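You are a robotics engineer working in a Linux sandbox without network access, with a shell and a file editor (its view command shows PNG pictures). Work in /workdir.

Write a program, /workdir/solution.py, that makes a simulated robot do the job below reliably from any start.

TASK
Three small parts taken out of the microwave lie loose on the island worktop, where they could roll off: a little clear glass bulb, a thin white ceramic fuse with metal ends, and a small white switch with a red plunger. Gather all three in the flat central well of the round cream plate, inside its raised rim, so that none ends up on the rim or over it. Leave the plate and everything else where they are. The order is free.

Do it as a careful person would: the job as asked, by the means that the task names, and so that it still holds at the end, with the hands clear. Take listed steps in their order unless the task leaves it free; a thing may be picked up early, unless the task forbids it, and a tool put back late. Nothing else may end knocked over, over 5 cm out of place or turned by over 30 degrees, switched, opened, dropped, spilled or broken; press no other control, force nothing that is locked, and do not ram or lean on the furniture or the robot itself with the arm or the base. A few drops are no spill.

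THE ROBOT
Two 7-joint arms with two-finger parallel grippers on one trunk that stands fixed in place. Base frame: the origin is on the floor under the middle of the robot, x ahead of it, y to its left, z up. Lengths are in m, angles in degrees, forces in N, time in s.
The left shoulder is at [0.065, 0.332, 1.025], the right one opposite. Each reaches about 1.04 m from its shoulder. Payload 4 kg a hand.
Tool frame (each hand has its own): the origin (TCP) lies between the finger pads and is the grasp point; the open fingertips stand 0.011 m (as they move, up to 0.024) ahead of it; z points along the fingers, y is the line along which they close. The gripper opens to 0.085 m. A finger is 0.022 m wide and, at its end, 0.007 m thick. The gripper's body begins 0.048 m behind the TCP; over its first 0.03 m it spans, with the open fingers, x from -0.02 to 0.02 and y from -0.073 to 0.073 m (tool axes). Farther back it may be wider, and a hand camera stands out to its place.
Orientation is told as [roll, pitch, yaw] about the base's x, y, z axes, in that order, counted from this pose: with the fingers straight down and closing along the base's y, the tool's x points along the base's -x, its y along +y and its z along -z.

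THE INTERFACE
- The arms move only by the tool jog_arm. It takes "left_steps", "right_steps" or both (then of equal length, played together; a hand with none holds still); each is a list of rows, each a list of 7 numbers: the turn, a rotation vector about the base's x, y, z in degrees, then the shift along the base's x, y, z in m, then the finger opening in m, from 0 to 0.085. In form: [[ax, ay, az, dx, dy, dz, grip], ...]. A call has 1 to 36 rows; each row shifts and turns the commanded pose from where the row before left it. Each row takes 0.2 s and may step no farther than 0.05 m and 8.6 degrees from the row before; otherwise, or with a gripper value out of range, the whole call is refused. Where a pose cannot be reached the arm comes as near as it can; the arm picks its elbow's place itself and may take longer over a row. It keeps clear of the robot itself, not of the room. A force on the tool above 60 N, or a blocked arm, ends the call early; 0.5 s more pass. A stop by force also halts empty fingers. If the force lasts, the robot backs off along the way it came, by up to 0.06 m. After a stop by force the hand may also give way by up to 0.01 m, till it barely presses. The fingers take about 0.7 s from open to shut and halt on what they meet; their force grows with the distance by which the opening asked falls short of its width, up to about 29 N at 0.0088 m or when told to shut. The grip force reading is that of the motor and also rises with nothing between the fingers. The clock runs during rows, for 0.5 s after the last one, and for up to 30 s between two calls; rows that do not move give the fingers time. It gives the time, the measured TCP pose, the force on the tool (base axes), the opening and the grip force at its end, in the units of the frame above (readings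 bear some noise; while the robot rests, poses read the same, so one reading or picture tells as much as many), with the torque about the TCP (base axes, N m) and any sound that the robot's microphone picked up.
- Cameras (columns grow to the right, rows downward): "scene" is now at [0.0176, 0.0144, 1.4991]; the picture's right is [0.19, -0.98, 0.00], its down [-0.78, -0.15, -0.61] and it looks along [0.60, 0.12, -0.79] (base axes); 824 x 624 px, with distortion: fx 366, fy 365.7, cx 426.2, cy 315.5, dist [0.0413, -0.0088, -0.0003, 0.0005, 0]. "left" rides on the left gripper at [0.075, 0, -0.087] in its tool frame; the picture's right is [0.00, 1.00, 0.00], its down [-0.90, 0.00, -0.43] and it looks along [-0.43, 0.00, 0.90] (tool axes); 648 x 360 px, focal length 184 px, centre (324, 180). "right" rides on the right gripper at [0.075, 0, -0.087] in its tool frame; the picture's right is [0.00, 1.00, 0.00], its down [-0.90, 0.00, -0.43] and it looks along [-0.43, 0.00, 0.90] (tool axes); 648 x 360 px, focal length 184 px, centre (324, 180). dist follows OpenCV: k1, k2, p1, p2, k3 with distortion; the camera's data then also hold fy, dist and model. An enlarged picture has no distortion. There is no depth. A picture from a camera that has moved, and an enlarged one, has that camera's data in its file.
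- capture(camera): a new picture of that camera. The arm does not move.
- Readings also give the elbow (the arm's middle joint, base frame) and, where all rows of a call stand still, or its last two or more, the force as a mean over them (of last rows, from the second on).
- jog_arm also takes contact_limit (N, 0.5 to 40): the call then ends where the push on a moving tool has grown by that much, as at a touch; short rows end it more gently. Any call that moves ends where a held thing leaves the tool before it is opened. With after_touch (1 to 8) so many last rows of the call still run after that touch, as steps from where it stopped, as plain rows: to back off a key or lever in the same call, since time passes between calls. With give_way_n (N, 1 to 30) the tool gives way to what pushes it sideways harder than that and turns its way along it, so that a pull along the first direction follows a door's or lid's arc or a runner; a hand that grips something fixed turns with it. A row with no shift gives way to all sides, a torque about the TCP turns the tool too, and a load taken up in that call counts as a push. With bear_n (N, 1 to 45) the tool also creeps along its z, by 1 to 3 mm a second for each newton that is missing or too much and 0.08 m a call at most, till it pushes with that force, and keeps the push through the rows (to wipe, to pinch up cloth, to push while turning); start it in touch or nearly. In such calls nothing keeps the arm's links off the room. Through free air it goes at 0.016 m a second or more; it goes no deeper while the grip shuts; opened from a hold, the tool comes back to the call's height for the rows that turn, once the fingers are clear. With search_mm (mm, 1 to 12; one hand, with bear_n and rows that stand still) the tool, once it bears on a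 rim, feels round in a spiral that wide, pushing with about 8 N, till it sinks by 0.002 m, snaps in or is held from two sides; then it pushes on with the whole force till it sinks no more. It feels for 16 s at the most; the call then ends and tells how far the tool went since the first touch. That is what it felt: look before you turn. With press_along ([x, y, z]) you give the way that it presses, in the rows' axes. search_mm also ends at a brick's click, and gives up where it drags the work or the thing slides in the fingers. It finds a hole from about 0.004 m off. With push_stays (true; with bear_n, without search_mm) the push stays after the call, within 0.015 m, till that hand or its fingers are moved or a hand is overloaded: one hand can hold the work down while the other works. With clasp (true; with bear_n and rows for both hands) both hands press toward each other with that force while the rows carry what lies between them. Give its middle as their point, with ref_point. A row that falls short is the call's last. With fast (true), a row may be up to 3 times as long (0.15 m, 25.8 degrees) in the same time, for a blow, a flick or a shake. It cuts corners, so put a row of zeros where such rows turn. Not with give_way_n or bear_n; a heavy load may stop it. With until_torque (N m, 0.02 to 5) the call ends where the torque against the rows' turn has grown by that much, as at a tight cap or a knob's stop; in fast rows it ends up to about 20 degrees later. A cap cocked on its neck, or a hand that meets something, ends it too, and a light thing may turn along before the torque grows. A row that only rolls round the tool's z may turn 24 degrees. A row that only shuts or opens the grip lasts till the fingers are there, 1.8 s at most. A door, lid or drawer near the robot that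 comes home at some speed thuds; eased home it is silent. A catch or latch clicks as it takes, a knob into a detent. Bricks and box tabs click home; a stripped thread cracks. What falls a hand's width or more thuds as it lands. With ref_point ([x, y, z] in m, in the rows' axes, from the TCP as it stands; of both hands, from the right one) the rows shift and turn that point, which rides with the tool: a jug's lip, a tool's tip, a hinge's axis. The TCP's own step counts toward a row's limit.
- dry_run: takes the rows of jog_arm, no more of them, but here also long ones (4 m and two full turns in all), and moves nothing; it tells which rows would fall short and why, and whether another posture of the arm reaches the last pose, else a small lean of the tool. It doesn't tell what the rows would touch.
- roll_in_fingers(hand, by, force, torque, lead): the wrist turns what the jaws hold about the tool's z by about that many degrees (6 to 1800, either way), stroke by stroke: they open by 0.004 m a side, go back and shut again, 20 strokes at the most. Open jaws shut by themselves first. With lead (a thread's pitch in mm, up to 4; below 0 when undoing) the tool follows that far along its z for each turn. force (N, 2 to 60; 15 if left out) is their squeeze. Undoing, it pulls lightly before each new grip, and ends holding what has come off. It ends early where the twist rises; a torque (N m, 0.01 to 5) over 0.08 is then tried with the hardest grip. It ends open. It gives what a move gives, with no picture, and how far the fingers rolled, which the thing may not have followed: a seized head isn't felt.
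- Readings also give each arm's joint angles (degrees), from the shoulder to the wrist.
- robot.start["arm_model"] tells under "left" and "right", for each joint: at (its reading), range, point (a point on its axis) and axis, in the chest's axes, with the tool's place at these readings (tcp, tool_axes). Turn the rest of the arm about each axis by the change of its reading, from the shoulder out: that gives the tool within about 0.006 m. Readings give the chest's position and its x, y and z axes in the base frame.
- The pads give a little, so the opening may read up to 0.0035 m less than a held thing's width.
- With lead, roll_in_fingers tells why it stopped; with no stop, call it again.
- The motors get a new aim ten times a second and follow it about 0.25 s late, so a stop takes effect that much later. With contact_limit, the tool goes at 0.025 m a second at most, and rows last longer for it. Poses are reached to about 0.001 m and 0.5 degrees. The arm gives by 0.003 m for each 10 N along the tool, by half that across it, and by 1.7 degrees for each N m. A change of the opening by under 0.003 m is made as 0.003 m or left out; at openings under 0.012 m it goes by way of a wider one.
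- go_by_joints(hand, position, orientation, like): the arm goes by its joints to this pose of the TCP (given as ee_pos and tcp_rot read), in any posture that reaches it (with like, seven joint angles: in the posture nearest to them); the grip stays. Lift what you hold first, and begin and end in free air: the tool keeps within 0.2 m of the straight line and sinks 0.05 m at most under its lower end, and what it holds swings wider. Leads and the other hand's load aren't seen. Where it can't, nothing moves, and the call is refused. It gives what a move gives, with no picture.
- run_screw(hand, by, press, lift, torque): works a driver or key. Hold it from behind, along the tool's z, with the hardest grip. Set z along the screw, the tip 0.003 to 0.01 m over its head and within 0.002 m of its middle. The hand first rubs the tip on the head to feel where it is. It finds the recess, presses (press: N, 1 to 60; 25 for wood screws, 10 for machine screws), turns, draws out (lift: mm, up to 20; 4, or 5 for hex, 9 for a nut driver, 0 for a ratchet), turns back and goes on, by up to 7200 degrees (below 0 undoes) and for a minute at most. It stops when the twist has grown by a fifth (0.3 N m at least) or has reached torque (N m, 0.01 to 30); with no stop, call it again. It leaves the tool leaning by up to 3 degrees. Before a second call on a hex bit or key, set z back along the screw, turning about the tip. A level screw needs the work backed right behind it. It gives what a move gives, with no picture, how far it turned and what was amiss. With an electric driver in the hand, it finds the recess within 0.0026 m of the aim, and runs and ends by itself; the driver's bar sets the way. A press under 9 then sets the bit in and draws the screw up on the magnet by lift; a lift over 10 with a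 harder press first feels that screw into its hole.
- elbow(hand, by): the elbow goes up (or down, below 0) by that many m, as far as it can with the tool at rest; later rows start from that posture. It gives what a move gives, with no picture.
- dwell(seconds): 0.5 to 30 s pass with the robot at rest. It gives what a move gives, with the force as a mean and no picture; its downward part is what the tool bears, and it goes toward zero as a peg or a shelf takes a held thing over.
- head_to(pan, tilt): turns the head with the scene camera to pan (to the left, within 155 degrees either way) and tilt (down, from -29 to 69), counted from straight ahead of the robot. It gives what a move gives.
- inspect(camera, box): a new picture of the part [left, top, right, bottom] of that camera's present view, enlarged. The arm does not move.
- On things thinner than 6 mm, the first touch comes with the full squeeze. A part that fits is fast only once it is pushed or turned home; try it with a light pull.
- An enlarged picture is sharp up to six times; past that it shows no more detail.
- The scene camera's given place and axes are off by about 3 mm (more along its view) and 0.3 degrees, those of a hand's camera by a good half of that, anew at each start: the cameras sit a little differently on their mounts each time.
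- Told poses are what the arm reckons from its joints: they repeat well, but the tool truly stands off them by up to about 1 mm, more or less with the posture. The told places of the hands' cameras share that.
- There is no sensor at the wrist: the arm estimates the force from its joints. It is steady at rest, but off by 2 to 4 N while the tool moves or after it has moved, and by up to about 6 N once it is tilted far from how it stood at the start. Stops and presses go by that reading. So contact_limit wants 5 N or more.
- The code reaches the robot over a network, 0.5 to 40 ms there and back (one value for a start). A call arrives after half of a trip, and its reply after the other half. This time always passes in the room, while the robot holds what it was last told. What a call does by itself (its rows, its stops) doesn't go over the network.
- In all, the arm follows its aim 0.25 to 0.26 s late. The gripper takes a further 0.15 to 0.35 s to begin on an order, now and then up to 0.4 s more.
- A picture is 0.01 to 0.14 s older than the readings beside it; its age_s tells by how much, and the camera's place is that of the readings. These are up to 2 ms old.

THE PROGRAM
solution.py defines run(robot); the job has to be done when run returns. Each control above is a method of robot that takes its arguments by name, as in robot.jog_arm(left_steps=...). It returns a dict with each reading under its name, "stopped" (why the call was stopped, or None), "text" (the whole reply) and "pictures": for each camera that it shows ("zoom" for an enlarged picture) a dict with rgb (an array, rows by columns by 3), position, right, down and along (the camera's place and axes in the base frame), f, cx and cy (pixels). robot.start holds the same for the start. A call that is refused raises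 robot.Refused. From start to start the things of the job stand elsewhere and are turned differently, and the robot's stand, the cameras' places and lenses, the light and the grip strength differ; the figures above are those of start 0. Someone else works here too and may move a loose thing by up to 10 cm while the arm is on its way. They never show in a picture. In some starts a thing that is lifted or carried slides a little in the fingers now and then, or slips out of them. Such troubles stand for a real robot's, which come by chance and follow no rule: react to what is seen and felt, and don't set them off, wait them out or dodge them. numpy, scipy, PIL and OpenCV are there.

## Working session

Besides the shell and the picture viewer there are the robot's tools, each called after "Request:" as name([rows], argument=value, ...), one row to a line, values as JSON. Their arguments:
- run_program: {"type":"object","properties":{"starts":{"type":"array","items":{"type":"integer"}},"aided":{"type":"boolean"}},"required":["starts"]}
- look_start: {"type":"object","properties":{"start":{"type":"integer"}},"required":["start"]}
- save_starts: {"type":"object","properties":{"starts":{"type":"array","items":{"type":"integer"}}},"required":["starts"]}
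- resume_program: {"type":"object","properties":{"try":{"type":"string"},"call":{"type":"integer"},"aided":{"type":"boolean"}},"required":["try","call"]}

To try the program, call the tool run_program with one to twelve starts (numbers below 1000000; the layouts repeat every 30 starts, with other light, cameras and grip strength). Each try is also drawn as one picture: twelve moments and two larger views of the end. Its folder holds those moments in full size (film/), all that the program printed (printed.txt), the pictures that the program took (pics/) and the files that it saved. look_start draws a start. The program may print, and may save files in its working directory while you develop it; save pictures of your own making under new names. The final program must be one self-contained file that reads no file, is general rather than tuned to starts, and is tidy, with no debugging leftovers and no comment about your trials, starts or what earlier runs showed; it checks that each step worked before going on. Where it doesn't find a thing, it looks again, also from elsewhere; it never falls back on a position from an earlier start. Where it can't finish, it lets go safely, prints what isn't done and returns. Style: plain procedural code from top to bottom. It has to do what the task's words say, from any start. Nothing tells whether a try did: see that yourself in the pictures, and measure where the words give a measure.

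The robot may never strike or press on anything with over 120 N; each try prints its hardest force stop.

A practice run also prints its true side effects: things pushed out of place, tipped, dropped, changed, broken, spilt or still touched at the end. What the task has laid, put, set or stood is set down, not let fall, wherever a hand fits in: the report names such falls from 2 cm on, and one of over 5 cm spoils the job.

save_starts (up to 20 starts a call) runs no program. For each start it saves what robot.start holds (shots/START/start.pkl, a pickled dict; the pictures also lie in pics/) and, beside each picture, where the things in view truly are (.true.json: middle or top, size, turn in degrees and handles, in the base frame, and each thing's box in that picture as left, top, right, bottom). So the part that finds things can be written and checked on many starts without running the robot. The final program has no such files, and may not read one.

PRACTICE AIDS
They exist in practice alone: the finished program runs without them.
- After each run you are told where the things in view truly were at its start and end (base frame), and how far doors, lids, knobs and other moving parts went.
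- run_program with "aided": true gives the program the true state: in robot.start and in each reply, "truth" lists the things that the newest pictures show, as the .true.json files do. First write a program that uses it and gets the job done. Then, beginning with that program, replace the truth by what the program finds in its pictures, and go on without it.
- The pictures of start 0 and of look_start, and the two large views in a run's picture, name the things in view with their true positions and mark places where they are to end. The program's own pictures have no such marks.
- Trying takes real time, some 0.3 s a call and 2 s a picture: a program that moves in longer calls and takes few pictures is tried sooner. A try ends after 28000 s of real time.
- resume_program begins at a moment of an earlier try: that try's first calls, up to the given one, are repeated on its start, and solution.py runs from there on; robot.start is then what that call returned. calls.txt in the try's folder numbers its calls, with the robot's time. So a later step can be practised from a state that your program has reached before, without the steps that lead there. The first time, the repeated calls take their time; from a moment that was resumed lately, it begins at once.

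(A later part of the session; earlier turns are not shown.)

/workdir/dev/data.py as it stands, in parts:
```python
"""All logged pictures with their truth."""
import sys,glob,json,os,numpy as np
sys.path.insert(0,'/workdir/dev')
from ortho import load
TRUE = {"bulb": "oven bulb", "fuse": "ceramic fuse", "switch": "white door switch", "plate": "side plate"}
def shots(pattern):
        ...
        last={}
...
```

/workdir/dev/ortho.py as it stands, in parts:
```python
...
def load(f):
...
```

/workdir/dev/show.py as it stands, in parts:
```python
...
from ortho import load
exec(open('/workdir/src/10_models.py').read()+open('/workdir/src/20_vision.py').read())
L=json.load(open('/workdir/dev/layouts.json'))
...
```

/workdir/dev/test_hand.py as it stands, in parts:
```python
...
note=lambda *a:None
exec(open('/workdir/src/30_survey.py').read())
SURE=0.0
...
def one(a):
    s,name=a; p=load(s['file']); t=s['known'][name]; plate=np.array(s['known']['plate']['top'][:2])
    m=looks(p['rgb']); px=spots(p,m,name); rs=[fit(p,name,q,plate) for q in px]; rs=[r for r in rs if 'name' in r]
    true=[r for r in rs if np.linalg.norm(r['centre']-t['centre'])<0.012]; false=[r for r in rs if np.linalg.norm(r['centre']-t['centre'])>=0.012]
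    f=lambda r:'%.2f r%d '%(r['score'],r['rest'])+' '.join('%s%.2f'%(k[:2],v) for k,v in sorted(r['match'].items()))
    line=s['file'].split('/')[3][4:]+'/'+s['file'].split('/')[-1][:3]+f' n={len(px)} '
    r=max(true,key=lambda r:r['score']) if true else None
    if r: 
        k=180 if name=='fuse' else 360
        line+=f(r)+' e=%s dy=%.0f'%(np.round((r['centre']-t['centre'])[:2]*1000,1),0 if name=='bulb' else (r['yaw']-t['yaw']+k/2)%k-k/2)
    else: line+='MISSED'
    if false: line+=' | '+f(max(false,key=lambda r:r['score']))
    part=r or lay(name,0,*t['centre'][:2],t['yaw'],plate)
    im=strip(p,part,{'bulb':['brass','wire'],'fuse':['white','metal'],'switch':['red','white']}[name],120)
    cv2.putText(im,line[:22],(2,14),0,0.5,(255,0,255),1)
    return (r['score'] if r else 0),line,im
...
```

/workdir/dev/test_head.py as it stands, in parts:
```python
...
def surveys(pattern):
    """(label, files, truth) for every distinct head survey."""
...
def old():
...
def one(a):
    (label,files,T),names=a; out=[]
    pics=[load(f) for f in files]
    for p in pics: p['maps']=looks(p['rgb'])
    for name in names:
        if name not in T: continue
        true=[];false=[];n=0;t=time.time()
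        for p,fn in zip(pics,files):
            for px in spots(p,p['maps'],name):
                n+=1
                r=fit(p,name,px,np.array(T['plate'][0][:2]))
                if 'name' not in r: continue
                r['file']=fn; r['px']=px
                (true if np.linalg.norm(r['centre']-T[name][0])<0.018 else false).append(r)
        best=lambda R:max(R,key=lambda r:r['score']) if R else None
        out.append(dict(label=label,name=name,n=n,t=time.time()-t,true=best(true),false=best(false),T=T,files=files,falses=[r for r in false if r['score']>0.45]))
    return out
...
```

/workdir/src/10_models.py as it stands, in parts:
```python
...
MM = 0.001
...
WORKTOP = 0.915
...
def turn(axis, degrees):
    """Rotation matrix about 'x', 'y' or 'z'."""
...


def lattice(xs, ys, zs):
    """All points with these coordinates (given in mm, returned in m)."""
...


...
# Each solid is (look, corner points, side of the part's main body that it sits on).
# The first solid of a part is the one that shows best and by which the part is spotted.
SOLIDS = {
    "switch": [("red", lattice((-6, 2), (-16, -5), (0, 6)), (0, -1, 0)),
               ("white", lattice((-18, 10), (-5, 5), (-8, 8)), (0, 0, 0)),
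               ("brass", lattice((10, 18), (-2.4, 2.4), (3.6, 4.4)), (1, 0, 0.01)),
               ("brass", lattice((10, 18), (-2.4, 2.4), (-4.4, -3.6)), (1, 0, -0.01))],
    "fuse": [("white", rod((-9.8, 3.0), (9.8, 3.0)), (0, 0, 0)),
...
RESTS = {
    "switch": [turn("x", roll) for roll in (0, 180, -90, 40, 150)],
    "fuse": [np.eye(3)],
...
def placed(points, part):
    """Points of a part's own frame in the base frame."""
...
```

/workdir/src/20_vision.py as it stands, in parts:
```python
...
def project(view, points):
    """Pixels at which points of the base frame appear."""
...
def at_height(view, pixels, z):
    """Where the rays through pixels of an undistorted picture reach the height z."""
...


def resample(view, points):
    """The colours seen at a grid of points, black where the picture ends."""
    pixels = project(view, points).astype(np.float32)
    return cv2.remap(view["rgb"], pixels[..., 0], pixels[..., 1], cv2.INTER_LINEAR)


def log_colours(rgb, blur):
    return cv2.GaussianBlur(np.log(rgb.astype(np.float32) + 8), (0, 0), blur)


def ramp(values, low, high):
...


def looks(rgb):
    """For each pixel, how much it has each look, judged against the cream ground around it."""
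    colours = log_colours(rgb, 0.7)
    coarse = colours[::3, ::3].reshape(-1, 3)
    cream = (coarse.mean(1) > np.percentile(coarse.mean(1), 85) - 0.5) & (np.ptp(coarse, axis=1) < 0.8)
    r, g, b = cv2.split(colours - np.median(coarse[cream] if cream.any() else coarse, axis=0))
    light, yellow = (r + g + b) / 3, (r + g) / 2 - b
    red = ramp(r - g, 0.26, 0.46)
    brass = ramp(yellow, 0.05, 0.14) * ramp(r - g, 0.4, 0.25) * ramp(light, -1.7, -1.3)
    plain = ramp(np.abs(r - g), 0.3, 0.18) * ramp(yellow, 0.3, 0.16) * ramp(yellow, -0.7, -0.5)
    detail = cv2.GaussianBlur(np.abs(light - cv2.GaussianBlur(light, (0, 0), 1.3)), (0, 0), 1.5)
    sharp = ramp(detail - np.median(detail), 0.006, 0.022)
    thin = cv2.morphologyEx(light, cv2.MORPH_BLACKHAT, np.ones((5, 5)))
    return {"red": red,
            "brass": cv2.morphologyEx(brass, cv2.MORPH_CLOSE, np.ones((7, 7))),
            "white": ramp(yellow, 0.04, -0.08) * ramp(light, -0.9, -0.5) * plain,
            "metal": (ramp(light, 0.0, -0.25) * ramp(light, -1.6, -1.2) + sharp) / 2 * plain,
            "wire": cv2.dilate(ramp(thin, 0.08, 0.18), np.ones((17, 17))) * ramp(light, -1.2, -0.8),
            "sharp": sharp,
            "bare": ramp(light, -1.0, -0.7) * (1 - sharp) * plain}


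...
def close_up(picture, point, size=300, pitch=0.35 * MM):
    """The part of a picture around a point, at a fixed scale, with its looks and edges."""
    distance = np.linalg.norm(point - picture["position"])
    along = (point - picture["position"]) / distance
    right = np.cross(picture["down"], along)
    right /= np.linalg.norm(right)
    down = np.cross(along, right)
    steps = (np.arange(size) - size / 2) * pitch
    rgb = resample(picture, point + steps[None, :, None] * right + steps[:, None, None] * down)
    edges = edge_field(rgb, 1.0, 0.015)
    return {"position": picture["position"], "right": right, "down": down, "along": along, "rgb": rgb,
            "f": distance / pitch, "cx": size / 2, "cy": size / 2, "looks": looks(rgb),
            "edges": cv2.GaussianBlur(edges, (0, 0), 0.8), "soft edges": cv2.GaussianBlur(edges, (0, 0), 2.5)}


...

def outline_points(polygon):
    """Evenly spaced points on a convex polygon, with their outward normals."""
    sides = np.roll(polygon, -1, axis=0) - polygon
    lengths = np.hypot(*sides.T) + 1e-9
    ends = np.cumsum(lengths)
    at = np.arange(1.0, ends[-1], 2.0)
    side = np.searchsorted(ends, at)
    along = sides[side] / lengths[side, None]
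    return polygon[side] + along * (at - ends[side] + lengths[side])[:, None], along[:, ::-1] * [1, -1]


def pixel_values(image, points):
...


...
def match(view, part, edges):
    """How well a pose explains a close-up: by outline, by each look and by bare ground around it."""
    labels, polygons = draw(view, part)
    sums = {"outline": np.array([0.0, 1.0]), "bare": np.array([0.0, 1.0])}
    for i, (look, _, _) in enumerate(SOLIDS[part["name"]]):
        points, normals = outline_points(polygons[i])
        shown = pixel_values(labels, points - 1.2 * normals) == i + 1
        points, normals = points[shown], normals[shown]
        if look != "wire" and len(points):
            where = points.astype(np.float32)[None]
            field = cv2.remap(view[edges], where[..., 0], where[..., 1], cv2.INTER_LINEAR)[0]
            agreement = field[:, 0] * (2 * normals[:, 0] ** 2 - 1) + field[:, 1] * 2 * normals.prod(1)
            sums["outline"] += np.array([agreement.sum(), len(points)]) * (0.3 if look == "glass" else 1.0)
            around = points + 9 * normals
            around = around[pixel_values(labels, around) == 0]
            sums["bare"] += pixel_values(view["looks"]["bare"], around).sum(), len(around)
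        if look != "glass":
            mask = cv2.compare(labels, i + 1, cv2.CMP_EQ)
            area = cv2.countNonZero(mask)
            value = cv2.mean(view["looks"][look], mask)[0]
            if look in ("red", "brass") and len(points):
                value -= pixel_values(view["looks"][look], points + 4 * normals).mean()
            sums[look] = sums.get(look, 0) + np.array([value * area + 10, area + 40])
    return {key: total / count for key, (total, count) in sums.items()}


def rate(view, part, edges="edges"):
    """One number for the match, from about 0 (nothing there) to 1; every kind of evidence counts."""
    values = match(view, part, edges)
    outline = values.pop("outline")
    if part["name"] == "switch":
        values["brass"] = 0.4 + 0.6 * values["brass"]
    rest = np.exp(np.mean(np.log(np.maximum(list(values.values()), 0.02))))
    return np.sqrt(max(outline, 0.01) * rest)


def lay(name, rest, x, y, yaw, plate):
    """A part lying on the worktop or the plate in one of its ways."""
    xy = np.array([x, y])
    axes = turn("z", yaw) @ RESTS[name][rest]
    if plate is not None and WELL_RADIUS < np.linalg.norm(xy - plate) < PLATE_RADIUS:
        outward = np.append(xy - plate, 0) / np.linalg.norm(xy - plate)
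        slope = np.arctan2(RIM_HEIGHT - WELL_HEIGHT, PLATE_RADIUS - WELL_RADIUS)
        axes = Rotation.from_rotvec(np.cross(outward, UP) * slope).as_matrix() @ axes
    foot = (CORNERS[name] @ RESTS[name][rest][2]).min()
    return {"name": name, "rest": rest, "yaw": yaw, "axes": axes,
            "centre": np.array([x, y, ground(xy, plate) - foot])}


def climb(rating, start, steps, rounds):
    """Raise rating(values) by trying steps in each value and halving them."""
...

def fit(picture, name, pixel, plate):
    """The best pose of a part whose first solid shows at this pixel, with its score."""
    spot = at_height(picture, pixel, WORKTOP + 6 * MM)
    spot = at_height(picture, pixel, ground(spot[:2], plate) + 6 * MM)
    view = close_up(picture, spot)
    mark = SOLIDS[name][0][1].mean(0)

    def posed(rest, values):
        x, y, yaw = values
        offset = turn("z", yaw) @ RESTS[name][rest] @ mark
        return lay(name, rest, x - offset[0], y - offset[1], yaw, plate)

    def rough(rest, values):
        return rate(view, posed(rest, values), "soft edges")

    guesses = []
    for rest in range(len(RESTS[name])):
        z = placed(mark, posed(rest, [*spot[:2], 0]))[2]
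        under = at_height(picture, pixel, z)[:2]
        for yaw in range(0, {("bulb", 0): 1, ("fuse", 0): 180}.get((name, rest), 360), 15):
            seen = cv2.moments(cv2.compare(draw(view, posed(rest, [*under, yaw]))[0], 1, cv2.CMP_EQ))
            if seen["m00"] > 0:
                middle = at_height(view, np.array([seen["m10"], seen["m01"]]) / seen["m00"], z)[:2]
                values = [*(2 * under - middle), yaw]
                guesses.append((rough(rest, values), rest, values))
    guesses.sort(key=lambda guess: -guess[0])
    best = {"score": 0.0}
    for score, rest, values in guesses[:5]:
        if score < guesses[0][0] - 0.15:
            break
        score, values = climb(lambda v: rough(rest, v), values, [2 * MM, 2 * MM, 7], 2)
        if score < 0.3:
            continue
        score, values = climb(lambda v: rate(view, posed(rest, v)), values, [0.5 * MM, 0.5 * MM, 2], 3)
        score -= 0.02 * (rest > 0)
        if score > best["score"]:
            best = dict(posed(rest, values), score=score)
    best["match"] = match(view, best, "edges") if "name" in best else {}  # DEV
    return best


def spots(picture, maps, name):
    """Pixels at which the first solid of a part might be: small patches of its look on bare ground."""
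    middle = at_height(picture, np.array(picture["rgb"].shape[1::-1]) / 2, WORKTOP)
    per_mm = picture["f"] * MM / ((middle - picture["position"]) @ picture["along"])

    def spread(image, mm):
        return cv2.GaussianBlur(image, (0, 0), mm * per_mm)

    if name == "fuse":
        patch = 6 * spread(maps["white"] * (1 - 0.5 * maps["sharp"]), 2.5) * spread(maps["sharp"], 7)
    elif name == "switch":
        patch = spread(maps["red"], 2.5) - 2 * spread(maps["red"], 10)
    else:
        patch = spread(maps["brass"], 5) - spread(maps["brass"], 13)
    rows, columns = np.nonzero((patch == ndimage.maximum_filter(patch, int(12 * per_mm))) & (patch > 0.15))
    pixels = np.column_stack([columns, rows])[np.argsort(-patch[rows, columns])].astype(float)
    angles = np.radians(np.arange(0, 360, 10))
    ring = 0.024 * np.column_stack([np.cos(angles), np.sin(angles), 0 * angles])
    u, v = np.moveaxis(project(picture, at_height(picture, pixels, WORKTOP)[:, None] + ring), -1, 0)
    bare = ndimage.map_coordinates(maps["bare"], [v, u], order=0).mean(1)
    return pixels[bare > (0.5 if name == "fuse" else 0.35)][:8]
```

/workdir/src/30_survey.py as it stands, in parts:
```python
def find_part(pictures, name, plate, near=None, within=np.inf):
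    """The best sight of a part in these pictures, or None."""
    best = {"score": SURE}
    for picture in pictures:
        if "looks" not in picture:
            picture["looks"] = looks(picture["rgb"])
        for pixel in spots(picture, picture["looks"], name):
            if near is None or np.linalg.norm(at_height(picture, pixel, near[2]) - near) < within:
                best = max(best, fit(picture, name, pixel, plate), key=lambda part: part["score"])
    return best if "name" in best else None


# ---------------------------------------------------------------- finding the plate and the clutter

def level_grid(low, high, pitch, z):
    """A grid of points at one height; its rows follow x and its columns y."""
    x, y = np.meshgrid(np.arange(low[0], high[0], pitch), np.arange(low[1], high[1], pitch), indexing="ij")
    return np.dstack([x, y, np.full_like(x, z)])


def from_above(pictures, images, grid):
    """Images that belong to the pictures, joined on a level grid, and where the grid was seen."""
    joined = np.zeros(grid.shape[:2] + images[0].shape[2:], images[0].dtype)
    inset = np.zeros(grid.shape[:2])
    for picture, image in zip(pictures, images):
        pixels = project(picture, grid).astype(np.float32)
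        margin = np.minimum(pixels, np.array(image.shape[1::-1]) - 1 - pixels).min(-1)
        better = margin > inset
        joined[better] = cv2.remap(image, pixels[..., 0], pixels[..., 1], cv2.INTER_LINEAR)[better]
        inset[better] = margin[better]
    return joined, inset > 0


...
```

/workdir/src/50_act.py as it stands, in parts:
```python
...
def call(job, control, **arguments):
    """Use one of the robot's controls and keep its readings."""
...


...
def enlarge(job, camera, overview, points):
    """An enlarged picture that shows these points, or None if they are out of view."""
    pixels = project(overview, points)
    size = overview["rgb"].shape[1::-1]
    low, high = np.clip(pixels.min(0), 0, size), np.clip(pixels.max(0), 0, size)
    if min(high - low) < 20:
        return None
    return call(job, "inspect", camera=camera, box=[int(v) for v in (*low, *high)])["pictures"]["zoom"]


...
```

View /tmp/fuse.png

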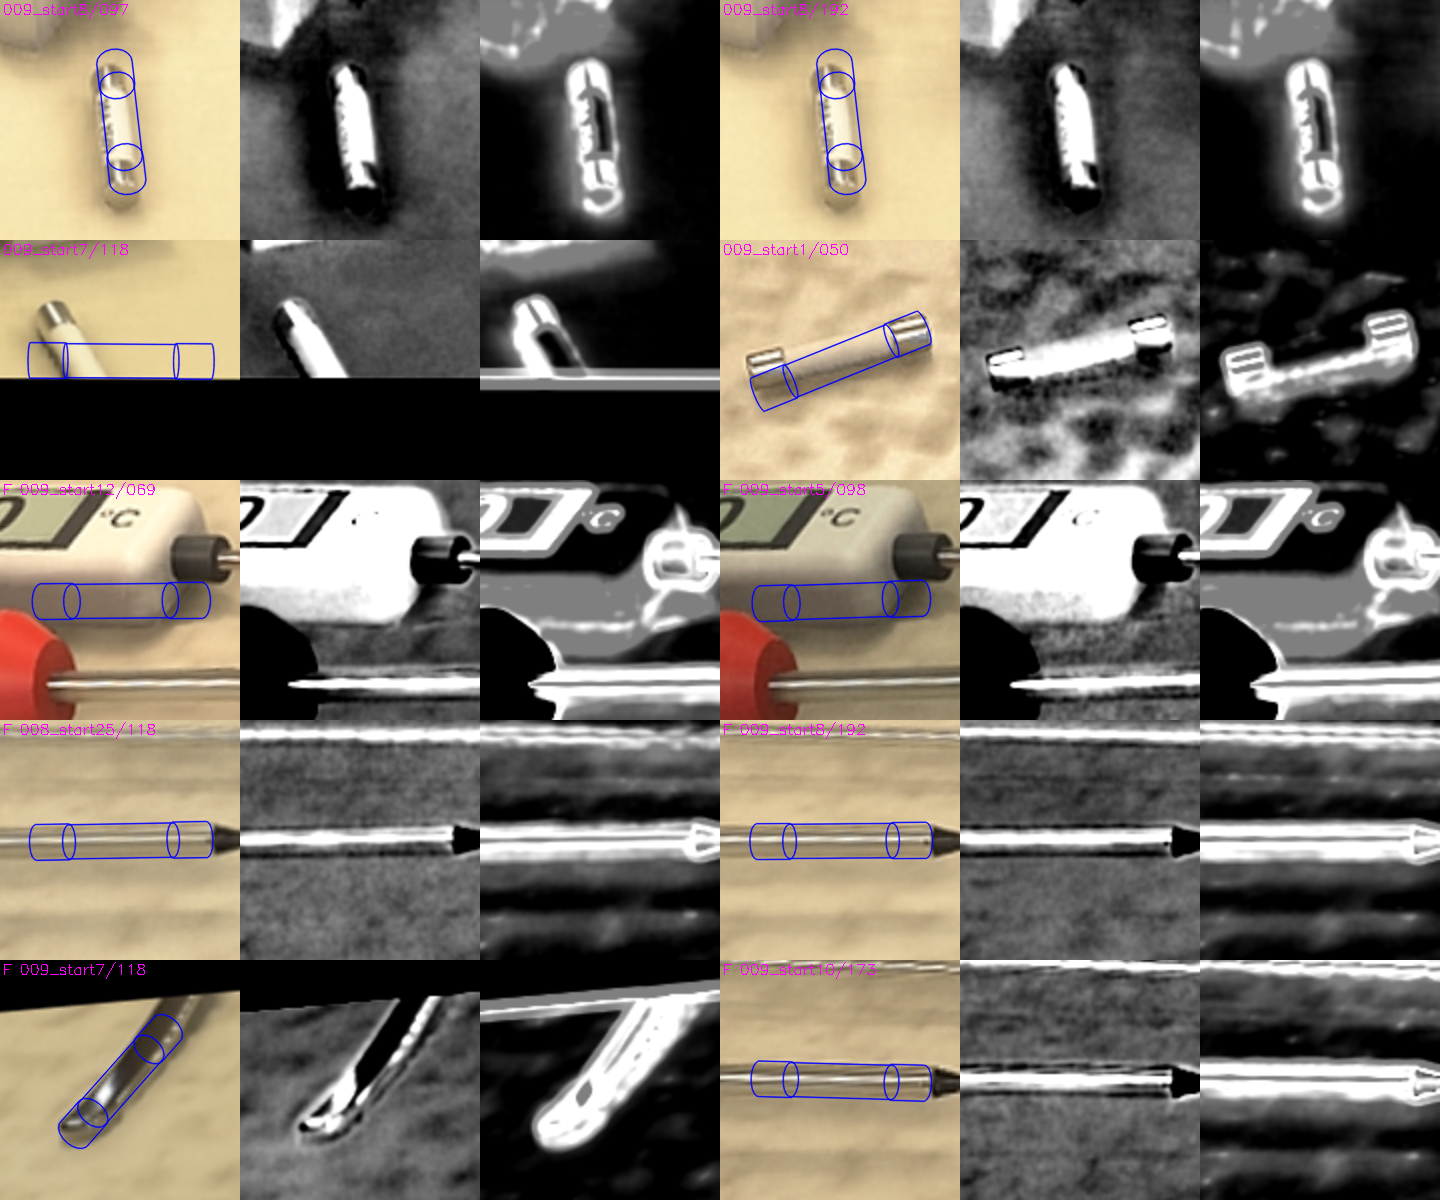

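View /tmp/switch.png

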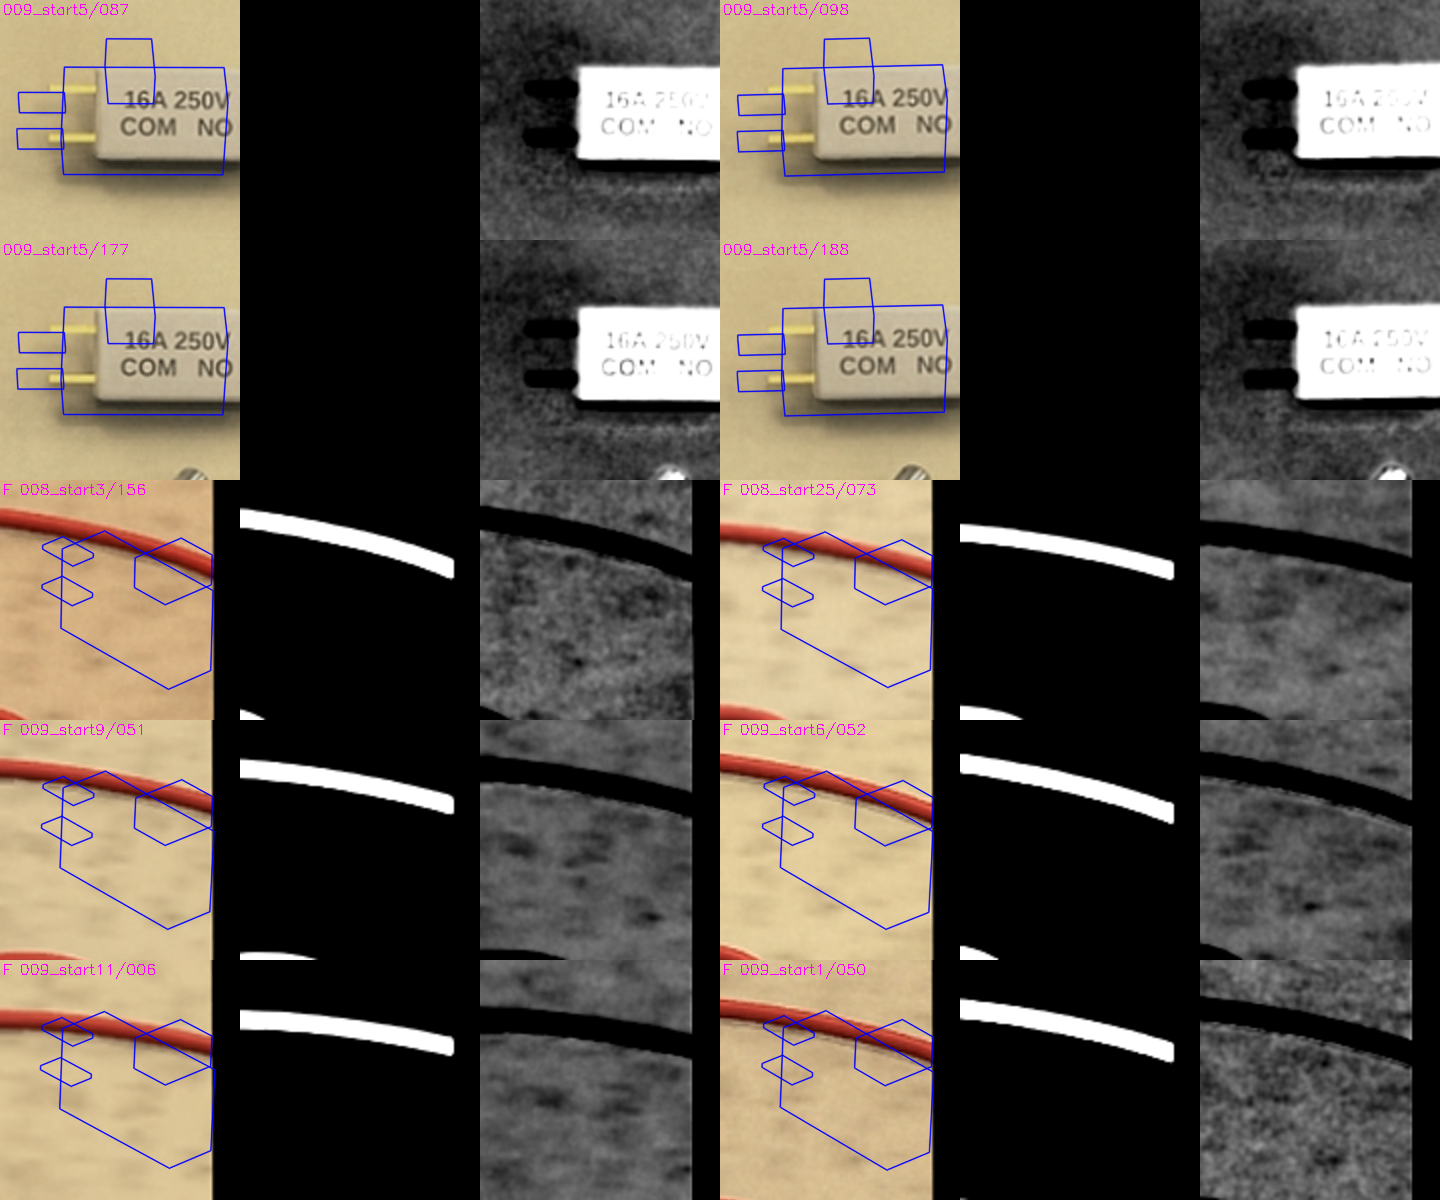

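```bash
cd /workdir; sed -n '17,66p' runs/009_start5/log.txt | grep -v "tip\|^plate sc" | sed 's/J \[[^]]*\]//' | cut -c1-190 | grep -v "^  move.*None" 
```

```text
  fingers 0.049999999999999996 0.0504 0.2 [0.2, -0.9, 0.9] None
  peek [('switch', [0.697, 0.182, 0.923], [-6.9, -1.4, 18.1], 52.0, 0)]
  fingers 0.028999999999999998 0.0364 30.2 [-0.2, -0.1, 0.6] None
  peek [('switch', [0.696, 0.181, 0.924], [-6.5, -0.1, 17.1], 52.0, 3)]
  move left [0.6936 0.1827 0.9768] -38 30 err [-0.3 -0.3  0.1]  F [0.2, -0.2, -0.4] w 0.0272 0.1 t 53.8 stopped in row 3 (left hand): the held thing left the tool; the commanded pose is now 
  peek [('switch', [0.684, 0.17, 0.924], [-26.1, 15.6, 46.0], 40.0, 36)]
  fingers 0.045 0.0452 0.1 [0.2, -0.5, -0.4] None
  peek []
survey scene plate [0.7712 0.0437] ERR [ 1.2 -6.3] tilt None 
     switch [0.6848 0.166  0.9253] yaw 40 rest 3 score 0.64 ba0.86 br0.63 ou0.54 re0.83 wh0.72 ERR [ 0.8 -4.   1.3] tilt 36 dyaw 0 
     fuse [0.6087 0.1339 0.9181] yaw 162 rest 0 score 0.69 ba0.98 me0.74 ou0.54 wh0.92 ERR [ 0.7 -4.1  0.1] tilt 0 dyaw 0 
     bulb [ 0.612  -0.0892  0.941 ] yaw -0 rest 0 score 0.69 ba0.99 br0.76 ou0.53 wi0.95 ERR [-2.  -5.2  0. ] tilt 0
grip {'cost': -1.2792, 'hand': 'left', 'kind': 'ends', 'width': 0.036, 'opening': 0.05, 'position': [0.6813, 0.1701, 0.9428], 'heading': -49.5, 'tilt': 30, 'hold': 0.8719}
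close look switch [0.6849 0.1683 0.9253] yaw 40 rest 3 score 0.66 ba0.95 br0.58 ou0.55 re0.86 wh0.79 ERR [ 0.9 -1.7  1.3] tilt 36 dyaw -0
grip {'cost': -1.2656, 'hand': 'left', 'kind': 'ends', 'width': 0.036, 'opening': 0.05, 'position': [0.6814, 0.1725, 0.9428], 'heading': -50.5, 'tilt': 30, 'hold': 0.8719}
close look switch [0.6844 0.1688 0.9253] yaw 38 rest 3 score 0.71 ba0.95 br0.56 ou0.64 re0.90 wh0.79 ERR [ 0.4 -1.2  1.3] tilt 36 dyaw -2
  fingers 0.049999999999999996 0.0504 0.0 [-1.0, -0.5, 1.7] None
  peek [('switch', [0.684, 0.17, 0.924], [-5.6, -0.6, 18.3], 40.0, 36)]
  fingers 0.028999999999999998 0.036 26.6 [-1.3, 0.4, 2.3] None
  peek [('switch', [0.684, 0.17, 0.925], [-5.1, -0.7, 17.5], 39.0, 37)]
plate from hand plate [0.7708 0.0503] ERR [0.8 0.3] tilt None
  peek [('switch', [0.788, 0.063, 0.959], [-5.1, 0.5, 18.0], 99.0, 36)]
  move left [0.7834 0.0673 0.9411] 8 30 err [ 0.4 -0.4  7.6]  F [-0.9, -1.4, 3.0] w 0.036 26.7 t 115.5 stopped in row 9 (left hand): the force on the tool changed by as much as was asked; th
  peek [('switch', [0.788, 0.067, 0.931], [-5.2, 0.4, 17.4], 99.0, 37)]
  fingers 0.045 0.0452 0.0 [-0.5, -0.9, 2.0] None
  peek [('switch', [0.788, 0.067, 0.931], [-4.5, 1.5, 73.1], 99.0, 36)]
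```

```bash
cd /workdir; export OMP_NUM_THREADS=1 OPENBLAS_NUM_THREADS=1; python3 - <<'E'
p='src/10_models.py'; s=open(p).read()
s=s.replace('''    "switch": [turn("x", roll) for roll in (0, 180, -90, 40, 150)],''','''    "switch": [turn("x", roll) for roll in (0, 36, -90, 180)] + [turn("y", -90)],''')
s=s.replace('''# The first solid of a part is the one that shows best and by which the part is spotted.
''','')
open(p,'w').write(s)

p='src/30_survey.py'; s=open(p).read()
a=s.index("def level_grid"); b=s.index("def from_above")
lg=s[a:b]; s=s[:a]+s[b:]
a=s.index("def find_part"); b=s.index("# ---------------------------------------------------------------- finding the plate")
s='''def find_part(pictures, name, plate):
    """The best sight of a part in these pictures, or None."""
    sights = [fit(picture, name, solid, pixel, plate) for picture in pictures for solid, pixel in spots(picture, name)]
    return max((part for part in sights if part["score"] > SURE), key=lambda part: part["score"], default=None)


'''+s[b:]
open(p,'w').write(s)

p='src/20_vision.py'; s=open(p).read()
a=s.index("def resample"); b=s.index("def log_colours")
s=s[:a]+lg+'''def resample(view, image, points):
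    """What an image that belongs to a view shows at a grid of points."""
    pixels = project(view, points).astype(np.float32)
    return cv2.remap(image, pixels[..., 0], pixels[..., 1], cv2.INTER_LINEAR, borderMode=cv2.BORDER_REPLICATE)


'''+s[b:]
s=s.replace("rgb = resample(picture, point + steps","rgb = resample(picture, picture[\"rgb\"], point + steps")
s=s.replace('''def fit(picture, name, pixel, plate):
    """The best pose of a part whose first solid shows at this pixel, with its score."""''','''def fit(picture, name, solid, pixel, plate):
    """The best pose of a part of which this solid shows at this pixel, with its score."""''')
s=s.replace("mark = SOLIDS[name][0][1].mean(0)","mark = SOLIDS[name][solid][1].mean(0)")
s=s.replace("[*under, yaw]))[0], 1, cv2.CMP_EQ))","[*under, yaw]))[0], solid + 1, cv2.CMP_EQ))")
a=s.index("def spots(")
s=s[:a]+'''def fuse_pattern(white, sharp):
    """On maps of 1 mm a cell: how well a pale bar with two glinting ends fits, at its best angle."""
    def at(image, along, across):
        x, y, _ = turn("z", angle) @ (along, across, 0)
        return np.roll(image, (round(x), round(y)), (0, 1))

    best = np.zeros_like(white)
    for angle in range(0, 180, 10):
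        body = sum(at(white, along, 0) - (at(white, along, 9) + at(white, along, -9)) / 2 for along in (-5, 5)) / 2
        caps = np.minimum(at(sharp, 13, 0), at(sharp, -13, 0))
        beyond = sum(at(sharp, *place) for place in ((26, 0), (-26, 0), (0, 13), (0, -13))) / 2
        best = np.maximum(best, (body + caps - beyond - sharp / 3) / 2)
    return best


def spots(picture, name):
    """Where a part might be: pairs of one of its solids and the pixel at which that seems to show."""
    size = picture["rgb"].shape[1::-1]
    corners = at_height(picture, list(itertools.product((0, size[0]), (0, size[1]))), WORKTOP)[:, :2]
    low, high = np.clip([corners.min(0), corners.max(0)], (0.3, -0.8), (1.3, 0.9))
    grid = level_grid(low, high + 0.01, MM, WORKTOP + 4 * MM)
    pixels = project(picture, grid)

    def spread(look, mm):
        return cv2.GaussianBlur(resample(picture, picture["looks"][look], grid), (0, 0), mm)

    if name == "fuse":
        patches = [fuse_pattern(spread("white", 1.3), spread("sharp", 1.3))]
    elif name == "switch":
        patches = [spread("red", 2.5) - 3 * spread("red", 12), spread("white", 5) - 1.2 * spread("white", 16)]
    else:
        patches = [spread("brass", 5) - 1.3 * spread("brass", 16)]
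    allowed = (spread("bare", 25) > 0.3) & (pixels > 0).all(-1) & (pixels < size).all(-1)
    found = []
    for solid, patch in enumerate(patches):
        peaks = (patch == ndimage.maximum_filter(patch, 25)) & (patch > 0.12) & allowed
        found += [(solid, pixel) for pixel in pixels[peaks][np.argsort(-patch[peaks])[:3]]]
        picture["dbg", name, solid] = (grid[peaks], patch[peaks])  # DEV
    return found


'''
open(p,'w').write(s)
p='src/50_act.py'; s=open(p).read()
s=s.replace('''    return call(job, "inspect", camera=camera, box=[int(v) for v in (*low, *high)])["pictures"]["zoom"]''','''    picture = call(job, "inspect", camera=camera, box=[int(v) for v in (*low, *high)])["pictures"]["zoom"]
    return dict(picture, looks=looks(picture["rgb"]))''')
open(p,'w').write(s)

p='dev/test_head.py'; s=open(p).read()
s=s.replace("p['maps']=looks","p['looks']=looks").replace("for px in spots(p,p['maps'],name):","for so,px in spots(p,name):").replace("fit(p,name,px,","fit(p,name,so,px,")
open(p,'w').write(s)
p='dev/test_hand.py'; s=open(p).read()
s=s.replace("m=looks(p['rgb']); px=spots(p,m,name); rs=[fit(p,name,q,plate) for q in px]","p['looks']=looks(p['rgb']); px=spots(p,name); rs=[fit(p,name,*q,plate) for q in px]")
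open(p,'w').write(s)
E
cat > dev/test_seed.py <<'E'
import sys; sys.path.insert(0,'/workdir/dev')
from test_head import *
def seed(a):
    label,files,T=a; out={}
    pics=[load(f) for f in files]
    for p in pics: p['looks']=looks(p['rgb'])
    for name in sys.argv[2].split(','):
        if name not in T: continue
        t=time.time()
        for p in pics: spots(p,name)
        for so in range(2 if name=='switch' else 1):
            tv=0;rank=9;fv=[]
            for p in pics:
                g,v=p['dbg',name,so]; o=np.argsort(-v); g,v=g[o],v[o]
                d=np.linalg.norm(g[:,:2]-np.array(T[name][0][:2]),axis=1)<(0.018 if name=='fuse' else 0.03)
                if d.any(): tv=max(tv,v[d].max()); rank=min(rank,np.argmax(d))
                fv+=list(v[:3][~d[:3]])
            out[name,so]=(label,tv,rank,len(fv),max(fv,default=0),time.time()-t)
    return out
import multiprocessing as mp
cv2.setNumThreads(1)
S=[c for pat in sys.argv[1].split(',') for c in (old() if pat=='old' else surveys(pat))]
with mp.Pool(2) as P: R=P.map(seed,S,1)
for k in R[0]:
    r=sorted([x[k] for x in R if k in x],key=lambda x:x[1])
    print(k,'true',np.round(np.percentile([x[1] for x in r],[0,10,50]),2),'worst',[(x[0],round(float(x[1]),2),int(x[2])) for x in r[:6]],'rank>0',[(x[0],int(x[2])) for x in r if x[2]>1][:8],'nfalse %.1f'%np.mean([x[3] for x in r]),'fmax',np.round(np.percentile([x[4] for x in r],[50,100]),2),'t %.1f'%np.mean([x[5] for x in r]))
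E
time python3 dev/test_seed.py '00[89]*,old' switch,fuse,bulb
```

```text
('switch', 0) true [0.   0.   0.44] worst [('009_start1/050', 0.0, 9), ('009_start1/116', 0.0, 9), ('009_start11/052', 0.0, 9), ('009_start11/098', 0.0, 9), ('009_start12/006', 0.0, 9), ('009_start12/069', 0.0, 9)] rank>0 [('009_start1/050', 9), ('009_start1/116', 9), ('009_start11/052', 9), ('009_start11/098', 9), ('009_start12/006', 9), ('009_start12/069', 9), ('009_start12/237', 9), ('009_start4/050', 9)] nfalse 11.8 fmax [0.31 0.6 ] t 0.6
('switch', 1) true [0.   0.16 0.33] worst [('009_start11/052', 0.0, 9), ('009_start6/052', 0.0, 9), ('009_start6/097', 0.0, 9), ('009_start6/139', 0.0, 9), ('old60', 0.0, 9), ('old63', 0.0, 9)] rank>0 [('009_start11/052', 9), ('009_start6/052', 9), ('009_start6/097', 9), ('009_start6/139', 9), ('old60', 9), ('old63', 9), ('008_start3/006', 5), ('old84', 2)] nfalse 21.0 fmax [0.41 0.61] t 0.6
('fuse', 0) true [0.5  0.67 0.74] worst [('old63', 0.5, 1), ('008_start3/024', 0.53, 0), ('008_start3/006', 0.54, 0), ('008_start3/068', 0.54, 0), ('009_start0/050', 0.61, 0), ('009_start0/006', 0.61, 1)] rank>0 [] nfalse 23.1 fmax [0.65 0.83] t 0.6
('bulb', 0) true [0.51 0.55 0.57] worst [('009_start6/139', 0.51, 0), ('008_start3/156', 0.51, 0), ('009_start6/097', 0.54, 0), ('009_start6/052', 0.54, 0), ('009_start6/006', 0.54, 0), ('old85', 0.55, 0)] rank>0 [] nfalse 20.0 fmax [0.53 0.55] t 0.5
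real	1m31.818s
user	2m46.628s
sys	0m6.774s
```

```bash
cd /workdir; export OMP_NUM_THREADS=1 OPENBLAS_NUM_THREADS=1; cat > /tmp/t.py <<'E'
import sys; sys.path.insert(0,'/workdir/dev')
from test_head import *
S={c[0]:c for c in list(surveys('009*'))+list(old())}
ims=[]
for k in ['009_start1/050','009_start11/052','009_start12/006','009_start6/052','old60','old63']:
    _,files,T=S[k]; c=np.array(T['switch'][0])
    p=max(map(load,files),key=lambda p:(lambda u,v:min(u,v,824-u,626-v))(*project(p,c))); m=looks(p['rgb'])
    g=level_grid(c[:2]-0.08,c[:2]+0.0799,MM,0.919)[::-1,::-1]
    ims.append(np.hstack([resample(p,p['rgb'],g)[...,::-1]]+[cv2.cvtColor((resample(p,m[q],g)*255).astype('u1'),cv2.COLOR_GRAY2BGR) for q in ('red','white','bare')]))
cv2.imwrite('/tmp/a.png',np.vstack([np.hstack(ims[i:i+2]) for i in range(0,6,2)]))
E
python3 /tmp/t.py
```

```text
(no output)
```

View /tmp/a.png

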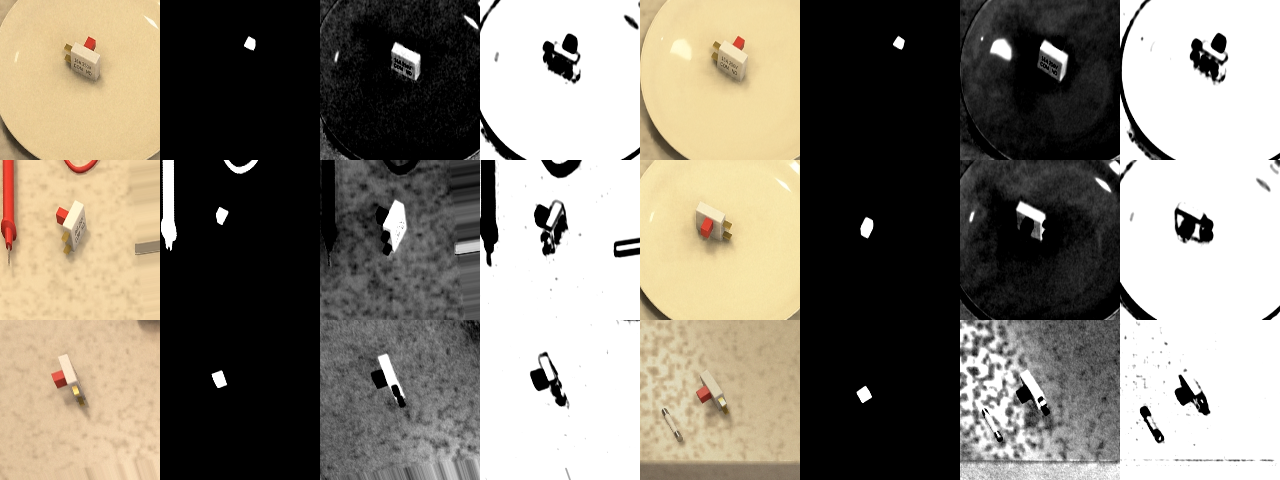

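```bash
cd /workdir; export OMP_NUM_THREADS=1 OPENBLAS_NUM_THREADS=1; python3 - <<'E'
p='src/20_vision.py'; s=open(p).read()
s=s.replace('''"metal": (ramp(light, 0.0, -0.25) * ramp(light, -1.6, -1.2) + sharp) / 2 * plain,''','''"metal": sharp * (0.7 + 0.3 * ramp(light, 0.0, -0.25)) * ramp(light, -1.6, -1.2) * plain,''')
s=s.replace('''    return {key: total / count for key, (total, count) in sums.items()}
''','''    values = {key: total / count for key, (total, count) in sums.items()}
    if part["name"] == "switch":
        values["brass"] = 0.4 + 0.6 * values["brass"]  # the terminals may mirror the light
    if part["name"] == "fuse":  # unlike a shaft or a handle, it is smooth in the middle and ends twice
        axis = project(view, placed(FUSE_AXIS, part))
        before, cap, middle, other_cap, after = pixel_values(view["looks"]["sharp"], axis).reshape(5, -1).mean(1)
        values["pattern"] = min(cap, other_cap) * (1 - max(before, after)) * (1 - 0.6 * middle)
    return values
''')
s=s.replace('''    if part["name"] == "switch":
        values["brass"] = 0.4 + 0.6 * values["brass"]
    rest =''','''    rest =''')
s=s.replace('''def outline_points(polygon):''','''FUSE_AXIS = lattice(np.concatenate([np.linspace(x - 2, x + 2, 5) for x in (-25, -13, 0, 13, 25)]), [0], [0])


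def outline_points(polygon):''')
s=s.replace('''        score, values = climb(lambda v: rate(view, posed(rest, v)), values, [0.5 * MM, 0.5 * MM, 2], 3)''','''        score, values = climb(lambda v: rate(view, posed(rest, v)), values, [1 * MM, 1 * MM, 4], 4)''')
open(p,'w').write(s)
E
time python3 dev/test_head.py '00[89]*,old' fuse
```

```text
fuse 84 spots 25 time 6.1 true [0.56 0.64 0.71]
  T 009_start0/050 0.56 r0 ba0.88 me0.81 ou0.48 pa0.28 wh0.90 e=[-9. -3.] dy=2
  T 009_start0/006 0.56 r0 ba0.88 me0.83 ou0.50 pa0.24 wh0.90 e=[-8. -3.] dy=2
  T old60 0.60 r0 ba0.92 me0.79 ou0.50 pa0.43 wh0.93 e=[10.  5.] dy=-1
  T old88 0.62 r0 ba0.99 me0.81 ou0.43 pa0.90 wh0.86 e=[ 7. -2.] dy=0
  T 009_start9/096 0.62 r0 ba0.84 me0.61 ou0.56 pa0.50 wh0.88 e=[-9. -3.] dy=-0
  T 009_start12/069 0.63 r0 ba0.93 me0.85 ou0.46 pa0.87 wh0.82 e=[2. 5.] dy=1
  T old72 0.63 r0 ba0.96 me0.77 ou0.47 pa0.82 wh0.86 e=[ 5. -2.] dy=0
  T 009_start12/006 0.63 r0 ba0.94 me0.86 ou0.47 pa0.78 wh0.82 e=[2. 4.] dy=0
  F 009_start6/006 0.51 r0 ba0.79 me0.31 ou0.50 pa0.32 wh0.96 [0.727 0.411]
  F old88 0.51 r0 ba0.76 me0.31 ou0.52 pa0.27 wh0.96 [0.675 0.394]
  F old83 0.50 r0 ba0.82 me0.89 ou0.42 pa0.40 wh0.44 [0.854 0.722]
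  F old66 0.50 r0 ba0.80 me0.27 ou0.52 pa0.25 wh0.97 [0.719 0.406]
  F old81 0.50 r0 ba0.81 me0.87 ou0.43 pa0.40 wh0.39 [0.851 0.719]
  F old76 0.49 r0 ba0.78 me0.53 ou0.37 pa0.81 wh0.57 [ 0.878 -0.075]
  F 009_start10/006 0.49 r0 ba0.70 me0.38 ou0.41 pa0.47 wh0.96 [0.759 0.431]
  F old89 0.49 r0 ba0.80 me0.88 ou0.44 pa0.39 wh0.31 [0.846 0.808]
real	4m37.634s
user	7m58.095s
sys	0m4.627s
```

View /tmp/fuse.png

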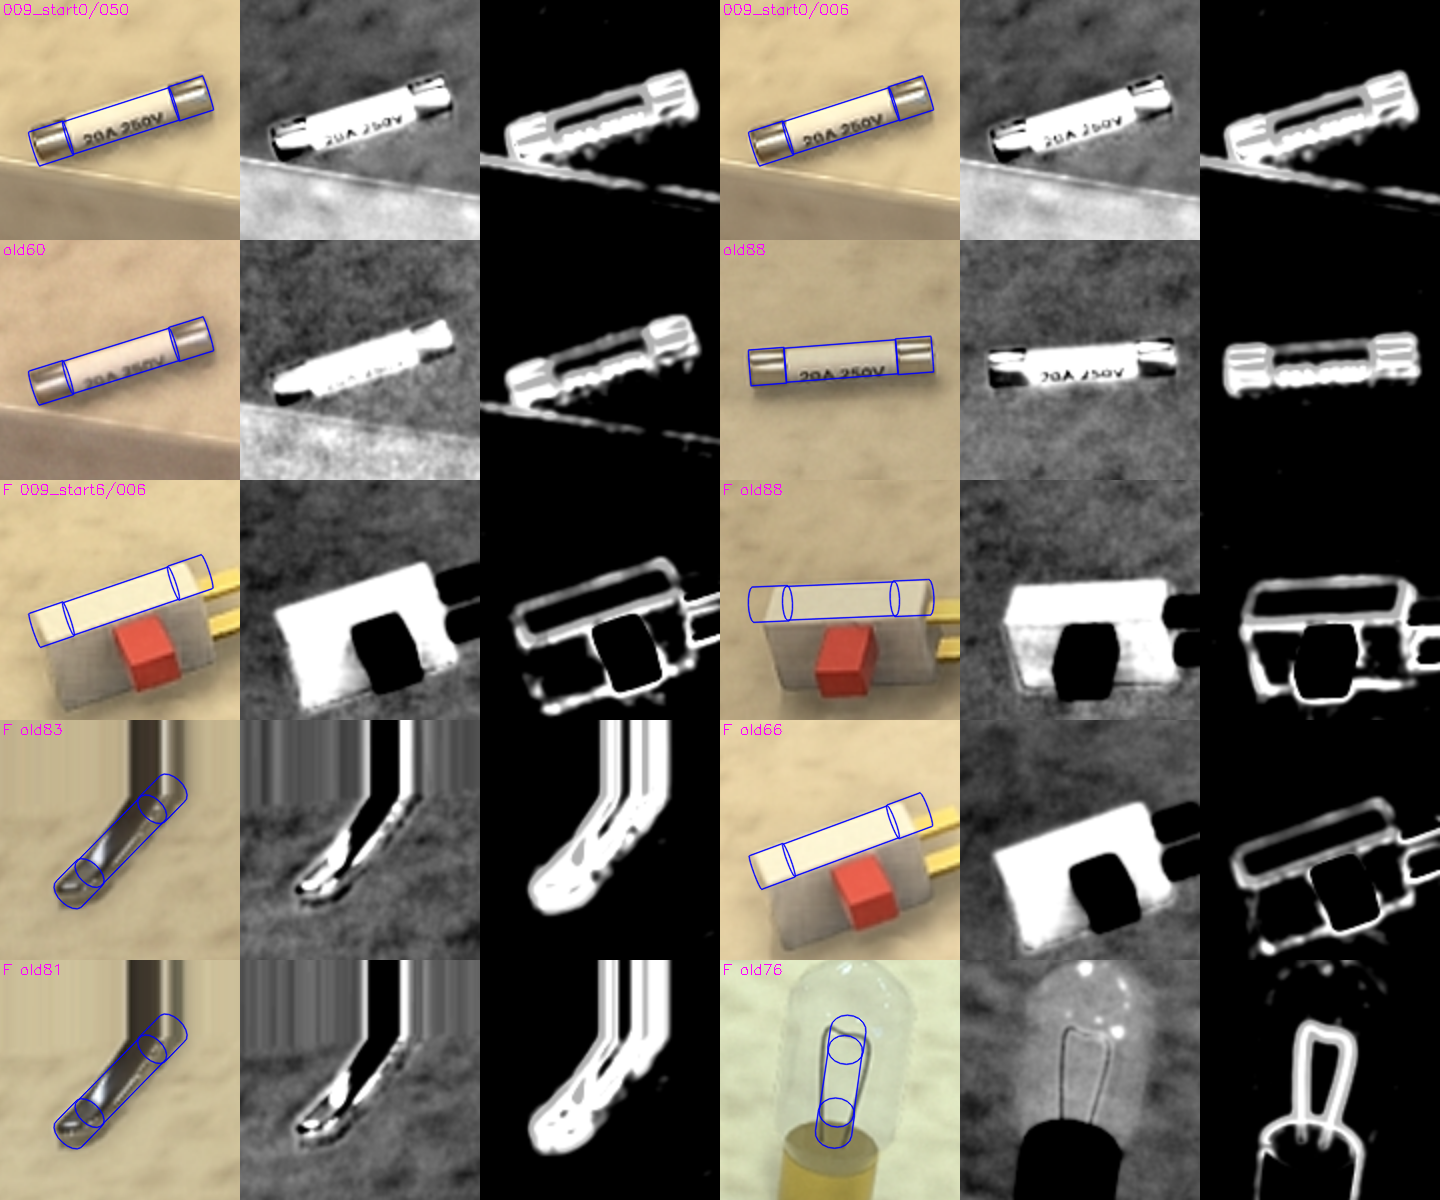

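```bash
cd /workdir; export OMP_NUM_THREADS=1 OPENBLAS_NUM_THREADS=1; python3 - <<'E'
p='src/20_vision.py'; s=open(p).read()
a=s.index("def rate("); b=s.index("def lay(")
s=s[:a]+'''def rate(view, part, edges="edges"):
    """One number for the match, from about 0 (nothing there) to 1; every kind of evidence counts."""
    values = match(view, part, edges)
    return np.prod([max(values[key], 0.02) ** weight for key, weight in EVIDENCE[part["name"]].items()])


'''+s[b:]
s=s.replace('''FUSE_AXIS =''','''EVIDENCE = {"switch": {"outline": 0.45, "red": 0.125, "white": 0.25, "brass": 0.2, "bare": 0.125},
            "fuse": {"outline": 0.3, "white": 0.4, "metal": 0.4, "pattern": 0.1, "bare": 0.1},
            "bulb": {"outline": 0.4, "brass": 0.35, "wire": 0.35, "bare": 0.2}}
FUSE_AXIS =''')
open(p,'w').write(s)
E
for n in bulb switch fuse; do python3 dev/test_hand.py '00[89]*' $n 4; done; python3 dev/test_head.py '00[89]*,old' switch,fuse,bulb > /tmp/head.txt; cut -c1-110 /tmp/head.txt | awk '/^[a-z]/{n=0;m=0;print} /^  T/{if(n++<5)print} /^  F/{if(m++<4)print}'
```

```text
start0/125 n=2 0.49 r0 ba0.76 br0.58 ou0.54 wi0.54 e=[-0.5 -2.7] dy=0
start11/111 n=1 0.63 r0 ba0.96 br0.57 ou0.56 wi0.94 e=[-0.5 -0.9] dy=0
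start8/146 n=1 0.64 r0 ba0.98 br0.77 ou0.43 wi0.95 e=[-2.5  0.8] dy=0
start8/166 n=1 0.64 r0 ba0.98 br0.73 ou0.45 wi0.95 e=[-2.7  0.9] dy=0
20 scores [0.49 0.64 0.7  0.72]
start12/019 n=3 MISSED | 0.34 r4 ba0.56 br0.43 ou0.34 re0.39 wh0.47
start9/022 n=3 0.62 r1 ba0.80 br0.73 ou0.55 re0.88 wh0.76 e=[-0.7 -1.1] dy=-4 | 0.30 r4 ba0.99 br0.43 ou0.26 re0.25 wh0.46
start25/019 n=2 0.65 r0 ba0.94 br0.44 ou0.61 re0.86 wh0.92 e=[ 0.8 -0.5] dy=0
start25/022 n=2 0.67 r0 ba0.94 br0.44 ou0.67 re0.88 wh0.90 e=[ 0.6 -0.3] dy=0
25 scores [0.   0.66 0.77 0.85]
start9/019 n=3 MISSED | 0.42 r0 ba0.22 me0.45 ou0.46 pa0.24 wh0.96
start9/067 n=3 0.67 r0 ba0.98 me0.81 ou0.50 pa1.00 wh0.78 e=[-0.2  2.3] dy=1 | 0.37 r0 ba0.53 me0.71 ou0.19 pa0.53 wh0.54
start9/064 n=3 0.68 r0 ba0.99 me0.81 ou0.53 pa1.00 wh0.75 e=[-0.7  2.3] dy=1 | 0.34 r0 ba0.59 me0.65 ou0.18 pa0.39 wh0.55
start10/068 n=3 0.71 r0 ba0.99 me0.75 ou0.57 pa1.00 wh0.85 e=[-0.3  0.8] dy=0
25 scores [0.   0.69 0.75 0.77]
Still running in the background as job /tmp/bash_jobs.1000/dbccfcba7c6c (pid 3086).
```

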